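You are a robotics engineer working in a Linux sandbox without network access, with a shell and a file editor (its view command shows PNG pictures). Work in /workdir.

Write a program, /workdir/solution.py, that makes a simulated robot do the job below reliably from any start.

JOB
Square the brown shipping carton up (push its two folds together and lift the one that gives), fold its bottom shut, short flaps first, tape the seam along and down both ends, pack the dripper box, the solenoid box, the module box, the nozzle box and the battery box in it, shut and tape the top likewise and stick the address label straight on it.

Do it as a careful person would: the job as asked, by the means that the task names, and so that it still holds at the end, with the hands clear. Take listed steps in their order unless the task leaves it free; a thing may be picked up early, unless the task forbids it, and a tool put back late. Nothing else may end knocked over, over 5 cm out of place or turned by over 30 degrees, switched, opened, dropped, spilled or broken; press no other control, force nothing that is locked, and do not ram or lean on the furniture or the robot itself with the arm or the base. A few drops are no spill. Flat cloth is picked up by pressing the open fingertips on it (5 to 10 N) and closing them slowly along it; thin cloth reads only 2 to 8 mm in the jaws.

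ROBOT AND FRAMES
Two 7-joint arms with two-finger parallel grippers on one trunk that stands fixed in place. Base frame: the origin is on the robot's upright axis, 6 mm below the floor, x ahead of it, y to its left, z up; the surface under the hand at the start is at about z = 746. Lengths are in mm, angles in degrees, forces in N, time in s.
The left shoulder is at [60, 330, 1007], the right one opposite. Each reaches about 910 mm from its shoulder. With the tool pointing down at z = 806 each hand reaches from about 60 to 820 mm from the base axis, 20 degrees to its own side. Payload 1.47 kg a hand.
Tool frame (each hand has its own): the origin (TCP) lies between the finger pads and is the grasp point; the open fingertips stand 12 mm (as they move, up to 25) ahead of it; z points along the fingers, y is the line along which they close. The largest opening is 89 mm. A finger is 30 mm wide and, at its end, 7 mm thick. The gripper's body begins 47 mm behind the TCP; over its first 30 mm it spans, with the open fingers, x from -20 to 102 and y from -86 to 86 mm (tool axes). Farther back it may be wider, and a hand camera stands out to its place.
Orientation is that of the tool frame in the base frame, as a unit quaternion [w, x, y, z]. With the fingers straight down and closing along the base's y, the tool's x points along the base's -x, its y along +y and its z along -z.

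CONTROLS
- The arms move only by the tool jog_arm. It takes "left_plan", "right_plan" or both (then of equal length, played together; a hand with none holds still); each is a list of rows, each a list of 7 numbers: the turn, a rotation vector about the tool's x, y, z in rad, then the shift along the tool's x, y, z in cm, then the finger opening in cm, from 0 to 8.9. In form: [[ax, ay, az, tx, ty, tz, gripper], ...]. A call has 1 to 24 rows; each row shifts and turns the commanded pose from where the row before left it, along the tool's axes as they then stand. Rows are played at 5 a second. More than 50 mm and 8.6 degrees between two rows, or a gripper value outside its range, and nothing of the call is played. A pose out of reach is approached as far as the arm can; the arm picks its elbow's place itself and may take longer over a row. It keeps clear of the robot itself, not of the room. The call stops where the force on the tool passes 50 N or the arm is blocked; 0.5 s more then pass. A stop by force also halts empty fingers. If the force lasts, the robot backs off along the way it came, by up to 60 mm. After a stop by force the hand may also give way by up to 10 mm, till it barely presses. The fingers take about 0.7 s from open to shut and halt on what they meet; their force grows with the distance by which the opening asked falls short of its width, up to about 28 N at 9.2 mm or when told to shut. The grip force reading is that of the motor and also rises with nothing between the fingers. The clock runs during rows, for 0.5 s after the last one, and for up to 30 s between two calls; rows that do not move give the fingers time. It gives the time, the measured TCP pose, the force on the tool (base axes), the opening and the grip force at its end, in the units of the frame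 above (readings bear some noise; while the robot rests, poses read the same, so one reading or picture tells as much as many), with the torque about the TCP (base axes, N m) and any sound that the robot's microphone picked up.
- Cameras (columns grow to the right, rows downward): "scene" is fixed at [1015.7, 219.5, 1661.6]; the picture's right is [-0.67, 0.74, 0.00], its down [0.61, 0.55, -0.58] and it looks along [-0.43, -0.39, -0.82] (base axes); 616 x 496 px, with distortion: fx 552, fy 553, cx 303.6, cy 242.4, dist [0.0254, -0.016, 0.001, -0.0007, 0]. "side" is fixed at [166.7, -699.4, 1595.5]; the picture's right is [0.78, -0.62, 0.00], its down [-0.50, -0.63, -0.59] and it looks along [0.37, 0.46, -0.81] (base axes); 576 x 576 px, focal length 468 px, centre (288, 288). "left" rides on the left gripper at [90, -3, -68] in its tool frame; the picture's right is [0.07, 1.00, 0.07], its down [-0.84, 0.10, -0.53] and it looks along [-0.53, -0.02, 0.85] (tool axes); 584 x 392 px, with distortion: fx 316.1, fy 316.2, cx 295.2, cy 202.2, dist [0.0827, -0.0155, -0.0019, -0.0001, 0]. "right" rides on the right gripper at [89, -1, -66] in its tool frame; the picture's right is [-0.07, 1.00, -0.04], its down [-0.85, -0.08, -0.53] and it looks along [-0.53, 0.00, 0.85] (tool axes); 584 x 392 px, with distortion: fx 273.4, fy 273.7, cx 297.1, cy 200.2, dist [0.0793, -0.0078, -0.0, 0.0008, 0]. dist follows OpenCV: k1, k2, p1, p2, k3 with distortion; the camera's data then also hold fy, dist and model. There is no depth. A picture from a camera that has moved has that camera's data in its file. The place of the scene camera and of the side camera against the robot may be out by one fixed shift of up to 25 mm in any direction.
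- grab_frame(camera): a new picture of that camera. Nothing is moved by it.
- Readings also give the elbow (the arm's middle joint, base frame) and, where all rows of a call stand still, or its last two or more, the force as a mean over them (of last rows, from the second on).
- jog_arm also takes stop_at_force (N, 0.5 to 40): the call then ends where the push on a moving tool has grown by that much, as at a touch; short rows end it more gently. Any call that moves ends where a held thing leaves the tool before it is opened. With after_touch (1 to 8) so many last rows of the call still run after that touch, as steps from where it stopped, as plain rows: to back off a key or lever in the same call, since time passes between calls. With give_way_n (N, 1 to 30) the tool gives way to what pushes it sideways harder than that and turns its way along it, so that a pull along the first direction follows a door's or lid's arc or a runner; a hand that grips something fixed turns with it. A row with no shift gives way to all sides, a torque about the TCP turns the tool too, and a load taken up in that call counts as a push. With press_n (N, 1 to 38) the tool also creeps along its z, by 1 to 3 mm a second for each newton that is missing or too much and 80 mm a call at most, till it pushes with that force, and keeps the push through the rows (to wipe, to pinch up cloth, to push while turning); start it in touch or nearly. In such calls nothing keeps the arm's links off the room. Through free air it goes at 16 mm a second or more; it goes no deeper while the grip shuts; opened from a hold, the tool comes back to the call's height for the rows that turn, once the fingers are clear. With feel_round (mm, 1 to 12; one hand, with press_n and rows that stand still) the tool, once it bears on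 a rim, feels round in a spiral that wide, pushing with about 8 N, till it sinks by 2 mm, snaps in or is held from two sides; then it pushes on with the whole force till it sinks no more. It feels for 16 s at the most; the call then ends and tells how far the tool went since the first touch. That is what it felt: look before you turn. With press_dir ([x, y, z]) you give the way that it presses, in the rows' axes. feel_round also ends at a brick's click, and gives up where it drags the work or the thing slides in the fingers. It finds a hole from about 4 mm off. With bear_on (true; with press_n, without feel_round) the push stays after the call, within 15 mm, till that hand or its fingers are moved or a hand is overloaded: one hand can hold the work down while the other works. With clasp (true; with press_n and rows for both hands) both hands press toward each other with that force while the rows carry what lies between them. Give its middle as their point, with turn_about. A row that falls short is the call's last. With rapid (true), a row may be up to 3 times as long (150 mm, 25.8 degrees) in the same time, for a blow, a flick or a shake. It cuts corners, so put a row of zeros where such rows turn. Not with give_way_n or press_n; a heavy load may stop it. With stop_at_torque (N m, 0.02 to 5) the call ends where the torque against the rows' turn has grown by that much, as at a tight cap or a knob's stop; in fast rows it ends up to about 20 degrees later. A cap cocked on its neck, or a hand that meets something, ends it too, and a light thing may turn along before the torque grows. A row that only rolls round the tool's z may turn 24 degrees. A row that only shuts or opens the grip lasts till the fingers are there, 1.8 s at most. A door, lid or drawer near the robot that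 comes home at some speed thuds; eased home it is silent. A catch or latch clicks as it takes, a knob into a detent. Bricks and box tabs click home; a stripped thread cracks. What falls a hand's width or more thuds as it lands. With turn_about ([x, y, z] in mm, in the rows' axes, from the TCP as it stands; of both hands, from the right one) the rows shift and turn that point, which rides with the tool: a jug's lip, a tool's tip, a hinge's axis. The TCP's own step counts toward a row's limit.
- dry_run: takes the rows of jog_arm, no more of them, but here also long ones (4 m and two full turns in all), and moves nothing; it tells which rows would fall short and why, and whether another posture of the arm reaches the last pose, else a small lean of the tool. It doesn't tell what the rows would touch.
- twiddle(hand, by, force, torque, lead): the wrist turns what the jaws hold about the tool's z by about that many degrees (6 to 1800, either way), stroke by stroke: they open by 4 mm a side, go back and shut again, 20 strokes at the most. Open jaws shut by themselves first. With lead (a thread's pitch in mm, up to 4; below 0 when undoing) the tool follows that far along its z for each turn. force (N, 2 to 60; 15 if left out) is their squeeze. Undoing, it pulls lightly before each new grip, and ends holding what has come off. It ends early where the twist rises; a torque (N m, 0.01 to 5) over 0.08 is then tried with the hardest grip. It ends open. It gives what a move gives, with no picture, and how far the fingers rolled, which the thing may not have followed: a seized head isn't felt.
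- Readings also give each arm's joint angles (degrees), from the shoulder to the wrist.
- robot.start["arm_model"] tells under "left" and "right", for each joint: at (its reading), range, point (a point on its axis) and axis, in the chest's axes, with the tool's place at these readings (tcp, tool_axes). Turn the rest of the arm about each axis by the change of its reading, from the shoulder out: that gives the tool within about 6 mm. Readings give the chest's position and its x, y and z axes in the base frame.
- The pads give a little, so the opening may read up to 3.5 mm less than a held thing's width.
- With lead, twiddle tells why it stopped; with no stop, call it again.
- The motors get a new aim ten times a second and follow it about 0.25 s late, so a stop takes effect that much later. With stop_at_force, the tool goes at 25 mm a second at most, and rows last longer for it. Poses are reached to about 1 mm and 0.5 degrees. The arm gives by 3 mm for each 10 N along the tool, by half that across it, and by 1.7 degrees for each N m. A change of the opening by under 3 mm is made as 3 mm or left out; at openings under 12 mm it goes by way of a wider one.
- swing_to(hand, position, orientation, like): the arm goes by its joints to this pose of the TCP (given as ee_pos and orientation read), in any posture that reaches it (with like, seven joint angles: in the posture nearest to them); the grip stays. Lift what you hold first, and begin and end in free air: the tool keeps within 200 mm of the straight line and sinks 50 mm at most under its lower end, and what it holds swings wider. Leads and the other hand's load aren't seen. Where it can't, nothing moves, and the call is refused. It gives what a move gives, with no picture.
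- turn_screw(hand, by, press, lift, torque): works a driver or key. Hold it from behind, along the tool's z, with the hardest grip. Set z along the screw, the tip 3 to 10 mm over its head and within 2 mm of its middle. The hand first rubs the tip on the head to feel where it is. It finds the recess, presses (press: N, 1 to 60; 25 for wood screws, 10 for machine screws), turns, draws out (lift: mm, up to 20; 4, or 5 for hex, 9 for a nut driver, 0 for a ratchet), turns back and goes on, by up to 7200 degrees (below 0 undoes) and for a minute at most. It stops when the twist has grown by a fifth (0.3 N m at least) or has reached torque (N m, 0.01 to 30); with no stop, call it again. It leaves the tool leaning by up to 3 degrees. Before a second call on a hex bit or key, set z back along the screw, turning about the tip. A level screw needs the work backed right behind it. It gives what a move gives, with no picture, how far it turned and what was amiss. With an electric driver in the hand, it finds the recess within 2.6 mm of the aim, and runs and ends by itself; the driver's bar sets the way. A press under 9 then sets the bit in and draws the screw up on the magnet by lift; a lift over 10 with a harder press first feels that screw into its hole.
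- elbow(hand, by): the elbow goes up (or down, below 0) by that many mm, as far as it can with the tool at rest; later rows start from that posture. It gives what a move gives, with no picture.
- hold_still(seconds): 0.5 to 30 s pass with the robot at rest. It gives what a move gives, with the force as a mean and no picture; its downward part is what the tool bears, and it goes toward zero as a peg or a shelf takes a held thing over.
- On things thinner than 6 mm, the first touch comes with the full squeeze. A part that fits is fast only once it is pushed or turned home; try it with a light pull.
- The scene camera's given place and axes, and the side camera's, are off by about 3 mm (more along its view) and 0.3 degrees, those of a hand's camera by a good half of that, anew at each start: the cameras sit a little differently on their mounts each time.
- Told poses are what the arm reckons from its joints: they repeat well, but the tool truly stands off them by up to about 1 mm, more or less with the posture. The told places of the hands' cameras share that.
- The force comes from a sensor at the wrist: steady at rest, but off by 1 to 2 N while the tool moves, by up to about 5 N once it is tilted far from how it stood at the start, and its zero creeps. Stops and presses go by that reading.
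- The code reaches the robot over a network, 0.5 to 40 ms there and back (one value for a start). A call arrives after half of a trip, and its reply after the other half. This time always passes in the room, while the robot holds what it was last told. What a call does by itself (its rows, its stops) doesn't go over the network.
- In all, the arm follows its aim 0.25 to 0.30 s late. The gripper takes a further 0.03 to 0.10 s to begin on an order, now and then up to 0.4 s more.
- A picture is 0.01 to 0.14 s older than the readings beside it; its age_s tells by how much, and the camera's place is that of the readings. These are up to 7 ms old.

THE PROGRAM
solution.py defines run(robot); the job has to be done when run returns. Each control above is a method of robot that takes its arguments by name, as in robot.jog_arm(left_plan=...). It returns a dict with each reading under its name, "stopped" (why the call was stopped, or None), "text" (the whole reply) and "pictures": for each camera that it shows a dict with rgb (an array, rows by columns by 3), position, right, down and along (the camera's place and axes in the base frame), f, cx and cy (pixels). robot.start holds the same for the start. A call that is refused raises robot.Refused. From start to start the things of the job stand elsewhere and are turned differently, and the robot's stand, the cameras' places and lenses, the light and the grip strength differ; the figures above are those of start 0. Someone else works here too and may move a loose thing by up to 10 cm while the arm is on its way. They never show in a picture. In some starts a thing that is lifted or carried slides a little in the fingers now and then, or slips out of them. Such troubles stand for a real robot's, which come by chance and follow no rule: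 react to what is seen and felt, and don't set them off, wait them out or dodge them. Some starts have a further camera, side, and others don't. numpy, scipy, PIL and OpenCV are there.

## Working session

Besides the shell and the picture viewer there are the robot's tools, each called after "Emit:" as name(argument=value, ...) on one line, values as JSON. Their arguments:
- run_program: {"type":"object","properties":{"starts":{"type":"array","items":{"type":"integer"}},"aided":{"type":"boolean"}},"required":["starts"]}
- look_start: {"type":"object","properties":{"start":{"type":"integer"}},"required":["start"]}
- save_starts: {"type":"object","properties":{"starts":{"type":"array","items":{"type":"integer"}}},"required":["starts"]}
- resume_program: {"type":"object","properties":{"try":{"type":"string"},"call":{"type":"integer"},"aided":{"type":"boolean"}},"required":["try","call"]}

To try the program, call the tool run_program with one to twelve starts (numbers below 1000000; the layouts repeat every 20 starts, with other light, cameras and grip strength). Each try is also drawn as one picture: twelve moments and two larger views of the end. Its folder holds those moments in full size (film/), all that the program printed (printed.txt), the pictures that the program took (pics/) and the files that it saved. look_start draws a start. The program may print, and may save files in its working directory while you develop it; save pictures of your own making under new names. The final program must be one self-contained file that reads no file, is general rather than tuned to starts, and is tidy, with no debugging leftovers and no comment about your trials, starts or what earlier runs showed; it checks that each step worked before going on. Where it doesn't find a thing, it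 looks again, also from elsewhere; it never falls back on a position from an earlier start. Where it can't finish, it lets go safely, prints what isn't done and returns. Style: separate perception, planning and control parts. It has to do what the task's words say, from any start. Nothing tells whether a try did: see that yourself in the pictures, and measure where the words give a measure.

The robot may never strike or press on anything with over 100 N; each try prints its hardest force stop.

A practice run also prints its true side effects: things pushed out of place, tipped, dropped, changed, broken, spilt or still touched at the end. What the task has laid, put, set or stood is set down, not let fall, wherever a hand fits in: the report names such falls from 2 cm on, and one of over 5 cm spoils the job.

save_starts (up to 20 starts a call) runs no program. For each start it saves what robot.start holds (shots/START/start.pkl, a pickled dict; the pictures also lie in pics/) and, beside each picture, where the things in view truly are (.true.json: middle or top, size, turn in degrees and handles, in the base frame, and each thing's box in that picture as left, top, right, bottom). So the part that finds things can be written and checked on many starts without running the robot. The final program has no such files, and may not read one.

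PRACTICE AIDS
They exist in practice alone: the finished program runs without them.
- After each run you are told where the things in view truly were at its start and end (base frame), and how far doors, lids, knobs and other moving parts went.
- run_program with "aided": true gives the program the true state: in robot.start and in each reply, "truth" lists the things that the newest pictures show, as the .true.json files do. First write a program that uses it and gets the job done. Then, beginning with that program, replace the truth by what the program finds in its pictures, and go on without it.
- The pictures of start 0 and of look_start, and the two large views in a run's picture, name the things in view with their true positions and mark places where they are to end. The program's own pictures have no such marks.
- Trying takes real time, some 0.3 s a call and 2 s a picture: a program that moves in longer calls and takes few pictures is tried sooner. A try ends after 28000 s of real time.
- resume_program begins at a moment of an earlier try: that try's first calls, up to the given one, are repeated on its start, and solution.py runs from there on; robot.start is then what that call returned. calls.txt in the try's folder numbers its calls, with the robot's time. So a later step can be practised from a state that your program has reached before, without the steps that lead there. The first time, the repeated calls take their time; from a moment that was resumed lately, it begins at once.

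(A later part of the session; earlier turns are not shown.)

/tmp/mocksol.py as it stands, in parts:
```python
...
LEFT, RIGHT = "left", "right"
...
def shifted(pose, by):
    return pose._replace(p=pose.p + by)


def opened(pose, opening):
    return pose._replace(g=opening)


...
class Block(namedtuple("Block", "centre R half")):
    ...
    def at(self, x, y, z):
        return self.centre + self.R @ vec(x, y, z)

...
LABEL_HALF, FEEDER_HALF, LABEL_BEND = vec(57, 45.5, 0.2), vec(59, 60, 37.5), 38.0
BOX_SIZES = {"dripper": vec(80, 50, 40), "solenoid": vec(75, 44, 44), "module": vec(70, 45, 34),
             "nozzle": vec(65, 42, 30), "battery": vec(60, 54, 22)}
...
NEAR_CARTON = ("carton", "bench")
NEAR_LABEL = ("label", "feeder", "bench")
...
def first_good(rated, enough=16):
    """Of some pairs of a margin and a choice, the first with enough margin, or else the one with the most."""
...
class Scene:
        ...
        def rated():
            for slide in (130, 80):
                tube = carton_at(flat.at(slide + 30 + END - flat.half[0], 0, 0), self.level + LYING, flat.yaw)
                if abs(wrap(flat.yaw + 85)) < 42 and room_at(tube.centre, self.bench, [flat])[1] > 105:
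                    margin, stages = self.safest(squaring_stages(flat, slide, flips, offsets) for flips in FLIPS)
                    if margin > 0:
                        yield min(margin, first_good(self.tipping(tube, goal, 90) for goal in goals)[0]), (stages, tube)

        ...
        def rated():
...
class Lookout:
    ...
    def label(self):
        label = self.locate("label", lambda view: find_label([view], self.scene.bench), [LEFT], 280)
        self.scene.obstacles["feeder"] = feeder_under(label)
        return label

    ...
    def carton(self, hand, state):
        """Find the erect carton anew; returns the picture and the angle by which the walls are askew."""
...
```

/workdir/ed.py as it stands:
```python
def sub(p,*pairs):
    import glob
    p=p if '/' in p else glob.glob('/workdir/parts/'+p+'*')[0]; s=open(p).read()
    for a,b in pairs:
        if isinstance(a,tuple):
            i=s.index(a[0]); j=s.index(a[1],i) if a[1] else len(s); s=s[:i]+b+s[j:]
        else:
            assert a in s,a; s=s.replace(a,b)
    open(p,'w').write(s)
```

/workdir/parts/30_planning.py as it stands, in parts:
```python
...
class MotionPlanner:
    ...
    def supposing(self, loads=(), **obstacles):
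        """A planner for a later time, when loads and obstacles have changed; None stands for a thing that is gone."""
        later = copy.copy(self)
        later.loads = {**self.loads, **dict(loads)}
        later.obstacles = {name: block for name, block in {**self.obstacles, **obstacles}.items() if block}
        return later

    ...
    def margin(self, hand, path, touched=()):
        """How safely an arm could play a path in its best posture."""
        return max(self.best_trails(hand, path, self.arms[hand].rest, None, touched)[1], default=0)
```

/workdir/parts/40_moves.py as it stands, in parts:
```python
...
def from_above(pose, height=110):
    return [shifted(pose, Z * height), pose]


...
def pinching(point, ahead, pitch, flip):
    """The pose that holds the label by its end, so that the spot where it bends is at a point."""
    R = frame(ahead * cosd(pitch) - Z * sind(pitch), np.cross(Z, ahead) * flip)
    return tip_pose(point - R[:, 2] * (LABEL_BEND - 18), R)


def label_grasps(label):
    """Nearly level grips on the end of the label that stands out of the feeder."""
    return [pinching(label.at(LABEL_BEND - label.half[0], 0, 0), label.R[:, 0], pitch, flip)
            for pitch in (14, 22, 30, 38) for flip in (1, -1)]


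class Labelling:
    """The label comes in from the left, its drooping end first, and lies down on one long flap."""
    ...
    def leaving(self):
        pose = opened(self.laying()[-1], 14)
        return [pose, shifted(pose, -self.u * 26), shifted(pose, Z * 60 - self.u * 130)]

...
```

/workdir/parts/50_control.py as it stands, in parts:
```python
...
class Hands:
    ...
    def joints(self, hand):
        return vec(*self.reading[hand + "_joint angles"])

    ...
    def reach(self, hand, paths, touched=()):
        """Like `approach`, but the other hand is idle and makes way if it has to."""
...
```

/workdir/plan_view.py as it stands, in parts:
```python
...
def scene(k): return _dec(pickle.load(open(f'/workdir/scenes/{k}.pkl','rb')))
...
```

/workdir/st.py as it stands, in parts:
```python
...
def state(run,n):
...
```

View /workdir/runs/055_start42/film.png

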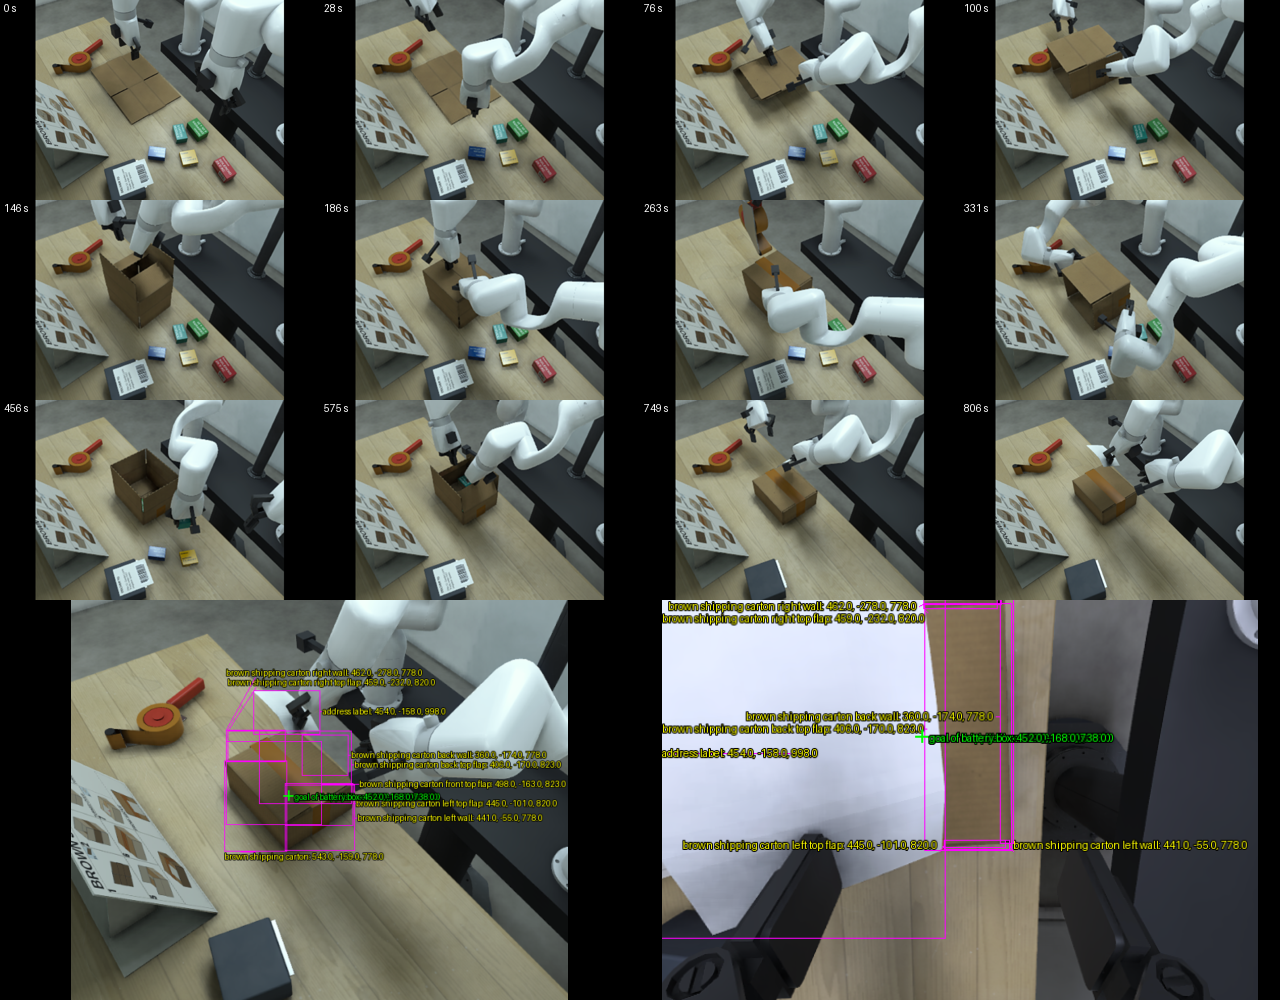

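```bash
cd /workdir && awk -F'[# ]' '$2>=376 && $2<=425' runs/055_start42/trace.txt | cut -c1-170; cat hist.py ov.py st.py
```

```text
#376 t701 jog_a lay_tape.move | r [ 457.9 -239.4 1110. ] F[-0.9 -0.5 -4.1] w22.1 
#377 t702 jog_a lay_tape.move | l [515.4 -68.3 944.9] F[0.1 0.5 0.7] w0.0 
#378 t704 swing put_on_bench.reach | r [ 429.2 -188.2 1073.4] F[-1.1 -0.5 -4. ] w22.1 
#379 t705 swing put_on_bench.reach | r [ 447.9 -164.8 1129.2] F[-0.2 -0.1 -4. ] w22.1 
#380 t706 swing put_on_bench.reach | r [ 547.6 -215.1 1212.7] F[-0.7 -0.4 -4.1] w22.1 
#381 t709 swing put_on_bench.reach | r [ 673.1 -368.4 1258. ] F[-0.1 -0.4 -3.8] w22.1 
#382 t710 swing put_on_bench.reach | r [ 649.7 -481.2 1026.8] F[-0.3 -0.7 -3.5] w22.1 
#383 t712 swing put_on_bench.reach | r [ 539.4 -594.4  870.2] F[-0.5 -0.8 -3.7] w22.1 
#384 t714 jog_a put_on_bench.reach | r [ 538.4 -594.   869.2] F[-0.3 -0.3 -4.3] w22.1 
#385 t715 jog_a put_on_bench.move | r [ 538.1 -595.6  809.3] F[-0.8 -0.2 -4. ] w22.1 
#386 t718 jog_a set_down.move | r [ 538.4 -595.7  760.1] F[-0.4 -1.  -1.6] w22.1 {'stopped': 'touch'}
#387 t720 jog_a set_down.grip | r [ 537.8 -594.8  758.9] F[-0.8 -0.8  0.3] w55.7 
#388 t722 jog_a put_on_bench.shift | r [ 539.5 -593.5  869.2] F[-0.5 -0.5  0.4] w55.7 
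#389 t723 jog_a picture._approach | l [ 464.8  -91.7 1023.5] F[ 0.3  1.  -0.2] w88.8 
#390 pic left
#391 t726 jog_a picture._approach | l [473.6  66.5 922.6] F[0.4 0.7 0.6] w88.8 
#392 pic left
#393 t728 jog_a picture._approach | r [ 428.4 -399.5  922.2] F[-0.4 -0.4  0.2] w88.8 
#394 t729 jog_a picture._approach | r [ 426.5 -399.3  923.6] F[-0.5 -0.4  0. ] w88.8 
#395 pic right
#396 t731 jog_a picture._approach | l [685.5 197.7 988.3] F[ 0.   0.4 -0.2] w88.8 
#397 pic left
#398 t734 jog_a take_label.reach | l [583.2 164.4 883.3] F[-0.8  0.  -1.7] w29.5 
#399 t735 jog_a take_label.move | l [583.7 164.4 822.9] F[-0.5 -0.3 -1.8] w29.5 
#400 t737 jog_a take_label.move | l [627.4 155.8 823.6] F[-0.9 -0.3 -2. ] w29.5 
#401 t738 jog_a take_label.grip | l [627.3 155.9 823.7] F[-1.4  0.  -2. ] w0.5 
#402 t741 jog_a take_label.shift | l [597.4 161.9 852.8] F[-0.7 -0.3 -1.9] w0.5 
#403 t743 jog_a take_label.shift | l [577.4 165.9 943.7] F[-0.9 -0.3 -2. ] w0.5 
#404 pic left
#405 t749 jog_a stick_label.reach | l [ 403.6 -149.9  970. ] F[-0.2  0.9 -0.5] w0.5 
#406 t750 jog_a stick_label.reach | l [ 404.  -148.6  968.6] F[-0.2  0.8 -0.2] w0.5 
#407 t751 swing stick_label._approach | r [ 412.  -384.2  918.1] F[-0.1 -0.2  0.1] w88.8 
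#408 t752 swing stick_label._approach | r [ 401.8 -373.   918.2] F[-0.2 -0.6  0.5] w88.8 
#409 t753 swing stick_label._approach | r [ 395.3 -364.8  921.9] F[-0.5 -0.6  0.2] w88.8 
#410 t754 swing stick_label._approach | r [ 394.4 -357.7  928.9] F[-1.1 -0.4  0.2] w88.8 
#411 t756 swing stick_label._approach | r [ 397.4 -347.9  934.1] F[-1.  -0.5  0.1] w88.8 
#412 t757 swing stick_label._approach | r [ 402.8 -335.   935.7] F[-0.9 -0.4  0. ] w88.8 
#413 t758 swing stick_label._approach | r [ 410.5 -317.3  933.2] F[-0.8 -0.5  0.3] w88.8 
#414 t759 swing stick_label._approach | r [ 417.8 -293.6  923.6] F[-0.7 -1.   0. ] w88.8 
#415 t761 jog_a stick_label._approach | r [ 418.2 -293.4  923.9] F[-0.7 -0.7  0.3] w0.0 
#416 t765 jog_a stick_label.move | l [ 401.3 -116.3  856.7] F[0.  0.6 0. ] w0.5 
#417 t768 jog_a press_label.move | r [ 410.8 -212.7  854.1] F[-0.6 -0.3  0.4] w0.0 
#418 t769 jog_a press_label.bear | r [ 410.6 -212.7  851.6] F[-1.2 -0.2  1.7] w0.0 
#419 t769 jog_a press_label.bear | r [ 410.7 -212.6  851.4] F[-5.  -1.8  9.9] w0.0 
#420 t771 jog_a press_label.move | r [ 408.1 -184.6  854.2] F[-0.6 -0.5  0.3] w0.0 
#421 t772 jog_a press_label.bear | r [ 408.3 -184.8  851.3] F[-1.7 -0.8  2.5] w0.0 
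#422 t772 jog_a press_label.bear | r [ 408.4 -184.7  851.2] F[-4.6 -2.  10. ] w0.0 
#423 t777 jog_a stick_label.move | l [388.6  12.6 918.1] F[-0.1  0.7  0.2] w13.9 
#424 t779 jog_a press_label.move | r [ 403.8 -136.7  854.2] F[-0.6 -0.4  0.4] w0.0 
#425 t780 jog_a press_label.bear | r [ 403.8 -136.5  851.6] F[-1.5 -0.7  2.4] w0.0 
"""hist.py run from to names... : truth history"""
import pickle,sys,glob
f=open(sorted(glob.glob(f'runs/{sys.argv[1]}*'))[-1]+'/st2.pkl','rb'); pickle.load(f); last={}
try:
    while True:
        n,x=pickle.load(f); T=x[1]; o=[]
        for k in T:
            if any(a==k or (a.endswith('*') and a[:-1] in k) for a in sys.argv[4:]):
                t=T[k]; s=f"{t['now']:.0f}" if 'now' in t else f"{[round(c) for c in t['centre']]} y{t.get('yaw')} t{t.get('tilt')}"
                if last.get(k)!=s: o.append(''.join(w[0] for w in k.split())+'='+s)
                last[k]=s
        if o and int(sys.argv[2])<=n<=int(sys.argv[3]): print(n,*o)
except EOFError: pass
"""ov.py run:call ... : pictures with the scene's blocks (as known one call later) drawn in -> v/a.png"""
import sys; args=sys.argv[1:]; sys.argv=sys.argv[:1]
from st import *
import lib
def draw(im,v,b,col,k):
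    c=b.corners()
    if v.depth(c).min()<30: return
    p=(v.project(c)*k).astype(int)
    for i in range(8):
        for j in (1,2,4):
            if i<i^j: cv2.line(im,tuple(p[i]),tuple(p[i^j]),col,1)
ims=[]; K=float(os.environ.get('K',1))
for a in args:
    run,n=a.split(':'); run=sorted(glob.glob(f'runs/{run.replace("_","_start") if "start" not in run else run}'))[-1][5:]
    for n in map(int,n.split(',')):
        x=pickle.load(open(glob.glob(f'runs/{run}/p{n:04d}_*.pkl')[0],'rb')); v=View(x[0]); h,sc=state(run,n)
        im=cv2.resize(v.rgb,None,fx=K,fy=K,interpolation=cv2.INTER_CUBIC)
        if not os.environ.get('RAW'):
            for name,b in {**sc.obstacles,**sc.packed}.items():
                if name not in ('bench','wall','back','mast','carton'): draw(im,v,b,(255,0,255),K)
            if sc.carton: draw(im,v,sc.carton,(0,255,255),K)
        cv2.putText(im,f'{run[-2:]}#{n}',(5,15),0,.5,(255,255,0)); ims.append(im)
lib.show(ims,int(os.environ.get('C',2)))
from plan_view import *
from plan_view import _dec
def state(run,n):
    f=open(f'runs/{run}/st2.pkl','rb'); pickle.load(f); rec=None
    try:
        while True:
            x=pickle.load(f)
            if x[0]==n: rec=x[1]
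    except EOFError: pass
    aim,T,S,s0,ob,lo,rd,js=_dec(rec); P=MotionPlanner(s0); P.obstacles=ob; P.loads=lo; c=Scene(P); c.__dict__.update(js[1])
    h=object.__new__(Hands); h.reading=rd; h.planner=P; h.aim=aim; h.T=T; h.loads=S.get('loads',{}); return h,c
if __name__=='__main__':
    h,c=state(sys.argv[1],int(sys.argv[2]))
    for hd in OTHER:
        C,r,_=h.bulk(hd); C=C[0]; D,s,_=h.bulk(OTHER[hd]); g=np.linalg.norm(C[:,None]-D[0],axis=-1)-r[:,None]-s
        print(hd,h.joints(hd),'elbow',C[2],'wrist',C[6],'self',round(h.planner.arms[hd].self_clearance(C,r)),'other',round(g.min()),{n:(round((b.distance(C)-r).min()),int((b.distance(C)-r).argmin())) for n,b in c.obstacles.items() if (b.distance(C)-r).min()<100})
```

```bash
cd /workdir && python3 hist.py 055 396 451 'address*' carton; awk -F'[# ]' '$2>=426' runs/055_start42/trace.txt | cut -c1-120; RAW=1 python3 ov.py 055_42:397,404,449; ls runs/055_start42/ runs/055_start42/film | tr '\n' ' ' | cut -c1-900;  ls runs/055_start42/pics | tail -8
```

```text
401 al=[688, 145, 813] y-102.0 t1
402 al=[655, 152, 828] y-102.0 t25
403 al=[630, 157, 910] y-102.0 t36
405 al=[406, -193, 923] y6.0 t130
406 al=[406, -192, 921] y6.0 t128
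414 al=[406, -191, 921] y5.0 t128
415 al=[406, -192, 921] y5.0 t128
416 al=[404, -174, 839] y5.0 t177
417 al=[404, -174, 839] y5.0 t176
420 al=[404, -175, 839] y5.0 t176
423 al=[404, -170, 825] y5.0 t180
427 al=[434, -168, 826] y5.0 t177
428 al=[434, -168, 825] y6.0 t180
430 al=[437, -205, 827] y6.0 t177
431 al=[437, -205, 825] y6.0 t180
433 al=[441, -244, 826] y6.0 t177
434 al=[442, -243, 825] y6.0 t180
436 al=[381, -249, 825] y6.0 t177
437 al=[381, -249, 825] y6.0 t180
439 al=[378, -210, 826] y6.0 t177
440 al=[378, -210, 825] y6.0 t180
443 al=[374, -173, 826] y6.0 t177
444 al=[374, -173, 825] y6.0 t180
446 al=[373, -168, 896] y6.0 t155
447 al=[452, -159, 1000] y10.0 t150
448 al=[454, -158, 997] y11.0 t149
451 al=[454, -158, 998] y11.0 t149
#426 t780 jog_a press_label.bear | r [ 403.8 -136.4  851.5] F[-4.3 -2.1  9.5] w0.0 
#427 t782 jog_a press_label.move | r [ 433.8 -134.2  854. ] F[-0.5 -0.5  0.4] w0.0 
#428 t783 jog_a press_label.bear | r [ 433.9 -134.4  851.5] F[-1.1 -0.8  2. ] w0.0 
#429 t784 jog_a press_label.bear | r [ 433.9 -134.3  851.4] F[-4.4 -2.4  9.5] w0.0 
#430 t785 jog_a press_label.move | r [ 436.9 -171.6  854.2] F[-0.3 -0.8  0.2] w0.0 
#431 t786 jog_a press_label.bear | r [ 437.  -171.5  851.2] F[-1.3 -0.7  2.5] w0.0 
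#432 t787 jog_a press_label.bear | r [ 437.1 -171.5  851.1] F[-4.8 -2.   9.8] w0.0 
#433 t788 jog_a press_label.move | r [ 440.2 -210.5  854.4] F[-0.7 -0.5  0.4] w0.0 
#434 t789 jog_a press_label.bear | r [ 441.3 -209.1  851.5] F[-0.9 -0.9  1.7] w0.0 
#435 t790 jog_a press_label.bear | r [ 441.2 -209.1  851.4] F[-3.5 -0.3  9. ] w0.0 
#436 t792 jog_a press_label.move | r [ 380.7 -215.4  854. ] F[-0.4 -0.6  0.2] w0.0 
#437 t793 jog_a press_label.bear | r [ 381.1 -214.9  851.6] F[-0.6  0.   1.9] w0.0 
#438 t793 jog_a press_label.bear | r [ 381.1 -214.9  851.5] F[-4.6 -1.1 10.4] w0.0 
#439 t795 jog_a press_label.move | r [ 377.5 -176.7  853.9] F[-0.8 -0.3  0.5] w0.0 
#440 t796 jog_a press_label.bear | r [ 377.5 -177.   851.6] F[-0.7 -0.7  1.8] w0.0 
#441 t796 jog_a press_label.bear | r [ 377.6 -176.9  851.5] F[-5.3 -2.4 12.4] w0.0 
#442 t797 jog_a press_label.bear | r [ 377.6 -176.9  851.5] F[-3.5 -2.   8.1] w0.0 
#443 t799 jog_a press_label.move | r [ 373.8 -139.4  853.5] F[-0.8 -0.3  0. ] w0.0 
#444 t800 jog_a press_label.bear | r [ 373.9 -139.3  851.8] F[-1.9 -1.3  3.5] w0.0 
#445 t800 jog_a press_label.bear | r [ 373.9 -139.3  851.7] F[-4.9 -2.8 10.5] w0.0 
#446 t801 jog_a stick_label.shift | r [ 373.5 -138.5  937.7] F[-0.6 -0.8 -0.3] w0.0 
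#447 t803 jog_a picture._approach | r [ 406.5 -115.6 1010.3] F[-0.9 -0.4  0.1] w88.8 
#448 t804 jog_a picture._approach | r [ 406.7 -115.4 1009. ] F[-0.9 -0.6  0.4] w88.8 
#449 pic right
#450 t805 jog_a clear_hands.withdraw | l [ 388.8   13.2 1000.6] F[ 0.1  0.6 -0.1] w13.9 
#451 t806 jog_a clear_hands.withdraw | r [ 406.7 -115.6 1010.1] F[-0.8 -0.8  0.3] w88.8 
runs/055_start42/: calls.txt film film.png p0181_left.pkl p0189_left.pkl p0202_left.pkl p0207_left.pkl p0211_left.pkl p0225_left.pkl p0227_left.pkl p0235_right.pkl p0247_right.pkl p0250_left.pkl p0256_right.pkl p0268_right.pkl p0270_left.pkl p0274_left.pkl p0290_left.pkl p0332_right.pkl p0334_right.pkl p0337_right.pkl p0345_right.pkl p0390_left.pkl p0392_left.pkl p0395_right.pkl p0397_left.pkl p0404_left.pkl p0449_right.pkl pics printed.txt solution.py st2.pkl trace.txt  runs/055_start42/film: 00_0s.png 01_28s.png 02_76s.png 03_100s.png 04_146s.png 05_186s.png 06_263s.png 07_331s.png 08_456s.png 09_575s.png 10_749s.png 11_806s.png 
444_right.json
444_right.png
446_left.json
446_left.png
453_left.json
453_left.png
500_right.json
500_right.png
```

View /workdir/v/a.png

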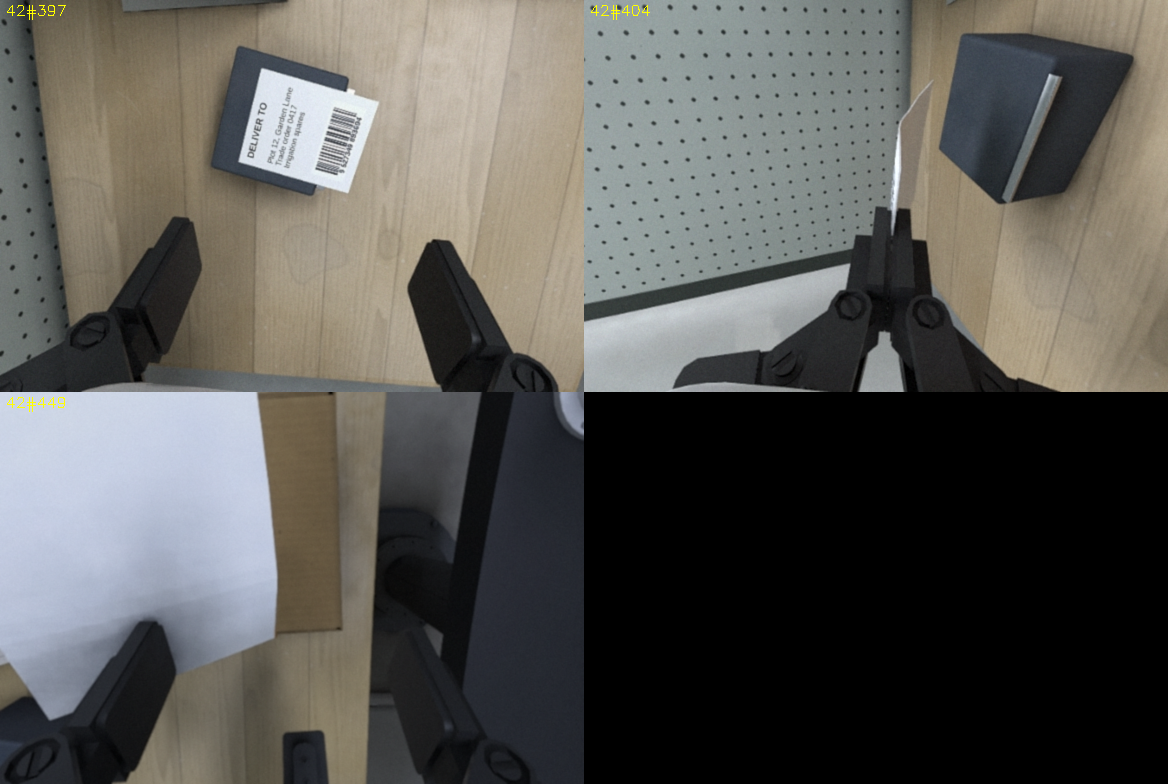

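```bash
cd /workdir && python3 - <<'EOF'
from ed import sub
sub('40',(("def label_grasps(label):","class Labelling:"),
'''def label_path(label, pitch, flip):
    """The way to a nearly level grip on the end of the label that stands out of the feeder."""
    grasp = opened(pinching(label.at(LABEL_BEND - label.half[0], 0, 0), label.R[:, 0], pitch, flip), 30)
    return from_above(shifted(grasp, -45 * label.R[:, 0]), 60) + [grasp]


'''),
('''    def pressing(self, along, across=0, above=0):''','''    def path(self):
        return self.laying() + self.leaving()

    def pressing(self, along, across=0, above=0):'''))
sub('45',('''            later = self.planner.supposing(carton=upright, **dict.fromkeys(BOX_SIZES))
            yield first_good((later.margin(LEFT, [grasp], NEAR_LABEL), grasp) for grasp in label_grasps(self.obstacles["label"]))[0]
''','''            yield first_good(self.label_paths(upright))[0]
'''),
('''        return chosen(rated(), f"way to get hold of the {name} box", 8)
''','''        return chosen(rated(), f"way to get hold of the {name} box", 8)

    # ---- the label ----

    def label_paths(self, carton):
        """Margins, each with the way to a grip by which the label can be taken and laid on a carton."""
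        planner = self.planner.supposing(carton=carton, **dict.fromkeys(BOX_SIZES))
        for flip in (1, -1):
            laying = max(planner.margin(LEFT, Labelling(carton, side, flip).path(), NEAR_CARTON) for side in (-1, 1))
            for pitch in (14, 22, 30, 38) if laying > 0 else ():
                path = label_path(self.obstacles["label"], pitch, flip)
                yield min(laying, planner.margin(LEFT, path, NEAR_LABEL)), path


'''))
sub('60',('''        paths = [from_above(shifted(grasp, back * 45), 60) + [grasp] for grasp in (opened(pose, 30) for pose in label_grasps(label))]
''','''        paths = ranked(self.scene.label_paths(self.scene.carton))
'''),
('''        ways = [Labelling(scene.carton, side, flip) for side in (-1, 1) for flip in (1, -1)]
        way = ways[hands.reach(LEFT, [way.laying() + way.leaving() for way in ways], NEAR_CARTON)]
''','''        flip = np.sign(hands.loads[LEFT].grasp.R[2, 1])
        ways = [Labelling(scene.carton, side, flip) for side in (-1, 1)]
        way = ways[hands.reach(LEFT, [way.path() for way in ways], NEAR_CARTON)]
'''))
sub('45',('''def chosen(rated''','''def ranked(rated, enough=12):
    """The choices that have any margin: first those with enough, in their order."""
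    return [choice for margin, choice in sorted(rated, key=lambda pair: -min(pair[0], enough)) if margin > 0]


def chosen(rated'''))
EOF
python3 - <<'EOF'
import sys; sys.argv=sys.argv[:1]
from st import *
for n in range(377,384):
    h,c=state('055_start42',n); print(n,h.joints(RIGHT))
EOF
N=3 ./mk 0 1 2 3 4 5 6 7 8 9 10 11 12 13 14 16 17 18 19 2>&1 | cut -c1-260
```

```text
377 [ -75.5   81.8  141.1  142.8  -86.9   98.2 -118.7]
378 [ -76.9   77.4  130.8  131.1  -55.8   85.  -110.8]
379 [ -78.    73.9  120.4  118.9  -24.8   71.9 -102.6]
380 [-79.4  70.  110.  107.    6.2  58.4 -94.2]
381 [ -74.6   31.6   65.2   91.9   80.2   72.3 -102.4]
382 [ -85.2   29.1   62.8  109.5   59.9   48.5 -100.8]
383 [-96.8  28.1  62.2 126.9  38.5  24.  -99.4]
--- 0 == #303 cpu21 stick the label on  S  16 ([480, -225], -85) 1s; U 23 ([480, -225], -85) 1s; l-64,51; l29,50; r-58,-28; r15,-54; r17,-56;
--- 1 == #327 cpu29 stick the label on  room to square 26 ([460, -286], -102) 1s; S  17 ([420, -225], -80) 1s; U 16 ([450, -255], -80) 10s; l-64,51; r-62,-37; r59,-53; r57,22; r54,23;
--- 2 == #291 cpu16 stick the label on  S  23 ([480, -165], -80) 1s; U 16 ([480, -165], -80) 1s; l-62,50; l-63,-37; l60,52; room for the n 12 [] 0s; l21,-8; l21,-9;
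--- 3 == #328 cpu23 stick the label on  room to square 23 ([480, -129], -82) 1s; S  22 ([480, -165], -80) 0s; U 22 ([450, -135], -80) 6s; l-59,49; l62,48; room for the m 13 [] 0s; l32,-51; way to take th 8 [] 0s; room for the n 8 [] 0s; r-45,-31; room for the 
--- 4 == #361 cpu24 stick the label on  room to square 18 ([442, -180], -74) 1s; S  18 ([465, -165], -80) 1s; U 14 ([495, -165], -85) 5s; l-61,50; l64,49; room for the m 13 [] 0s; l30,-52; way to take th 9 [] 0s; room for the n 9 [] 0s; r-44,-53; way to take t
--- 5 == #307 cpu30 stick the label on  S  18 ([480, -165], -80) 0s; U 16 ([510, -180], -90) 12s; l-62,50; l64,49; l45,-27; room for the n 12 [] 0s; r-28,-42; r-28,-43;
--- 6 == #328 cpu30 stick the label on  room to square 23 ([527, -245], -83) 2s; S  26 ([480, -195], -85) 1s; U 26 ([450, -225], -85) 10s; l-62,50; way to get hol 11 [] 0s; room for the s 11 [] 0s; l-63,-26; room for the m 12 [] 0s; r61,52; room for the n 14 [
--- 7 == #342 cpu30 stick the label on  room to square 23 ([475, -229], -82) 1s; S  22 ([480, -165], -80) 0s; U 14 ([480, -195], -95) 10s; l-61,50; l64,49; r30,-39; way to take th 6 [] 0s; room for the n 6 [] 0s; r-59,-42; way to get hol 19 [] 0s; r-56,-43;
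--- 8 == #303 cpu18 stick the label on  S  18 ([465, -210], -85) 1s; U 15 ([450, -240], -80) 2s; l-62,50; r-63,-37; room for the m 13 [] 0s; r60,52; r21,-22; r21,-23;
--- 9 == #327 cpu21 stick the label on  S  22 ([465, -210], -80) 2s; U 19 ([495, -210], -85) 4s; l-60,49; l34,49; way to take th 8 [] 0s; room for the m 8 [] 0s; r31,-27; way to take th 5 [] 0s; room for the n 5 [] 0s; r-60,-41; way to take th 3 [] 0s; room fo
--- 10 == #306 cpu20 stick the label on  room to square 19 ([528, -119], -86) 1s; S  18 ([525, -165], -80) 1s; U 17 ([525, -135], -85) 3s; l-63,51; l-61,-26; l59,53; r56,-22; way to take th 4 [] 0s; room for the b 4 [] 0s; l38,-24;
--- 11 == #326 cpu56 stick the label on  room to square 28 ([523, -244], -106) 4s; S  12 ([540, -165], -80) 28s; U 16 ([525, -210], -85) 5s; l-63,50; l31,50; way to take th 6 [] 0s; room for the m 6 [] 0s; r-44,-52; way to get hol 9 [] 0s; way to take th 9 [] 
--- 12 == #324 cpu22 stick the label on  S  25 ([465, -210], -85) 1s; U 19 ([465, -210], -75) 4s; l-61,50; l-64,-37; way to get hol 13 [] 0s; room for the m 13 [] 0s; r62,52; r22,-42; r23,-43;
--- 13 == #301 cpu17 stick the label on  S  22 ([480, -165], -80) 1s; U 16 ([480, -135], -85) 3s; l-64,51; l-61,-26; l59,53; l19,-22; l19,-24;
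--- 14 == #282 cpu13 stick the label on  S  21 ([450, -165], -80) 0s; U 22 ([450, -165], -80) 1s; l-63,51; l-60,-26; l58,53; l19,-22; l19,-24;
--- 16 == #277 cpu12 stick the label on  S  19 ([465, -105], -80) 0s; U 17 ([465, -105], -80) 1s; l-62,50; l-64,-37; l61,52; l21,-22; l21,-23;
--- 17 == #156 cpu36 pack the solenoid box  S  18 ([480, -210], -80) 1s; U 16 ([420, -255], -85) 27s; l-61,50; r-64,-37; room for the m 14 [] 0s;
#171 {'stopped': 'touch', 'right hand out of reach': 1}
#173 {'right hand out of reach': 1}
EXC pack:2222 > <lambda>:2476 > bring_in:2217 > shift:1662 > move:1637 > check:1612 Failed('right hand out of reach') #173
--- 18 == #317 cpu100 stick the label on  room to square 17 ([412, -351], -108) 14s; S  6 ([435, -315], -85) 27s; U 13 ([465, -285], -85) 42s; room to clasp  13 [] 0s; l-63,50; r-63,-37; r60,-52; l26,32; r26,33;
--- 19 == #299 cpu17 stick the label on  room to square 24 ([462, -137], -77) 1s; S  22 ([480, -165], -80) 0s; U 17 ([450, -165], -85) 2s; l-62,50; l-64,-37; l61,52; l22,-22; l22,-23;
```

```bash
cd /workdir; ./b ""
```

```text
(no output)
```

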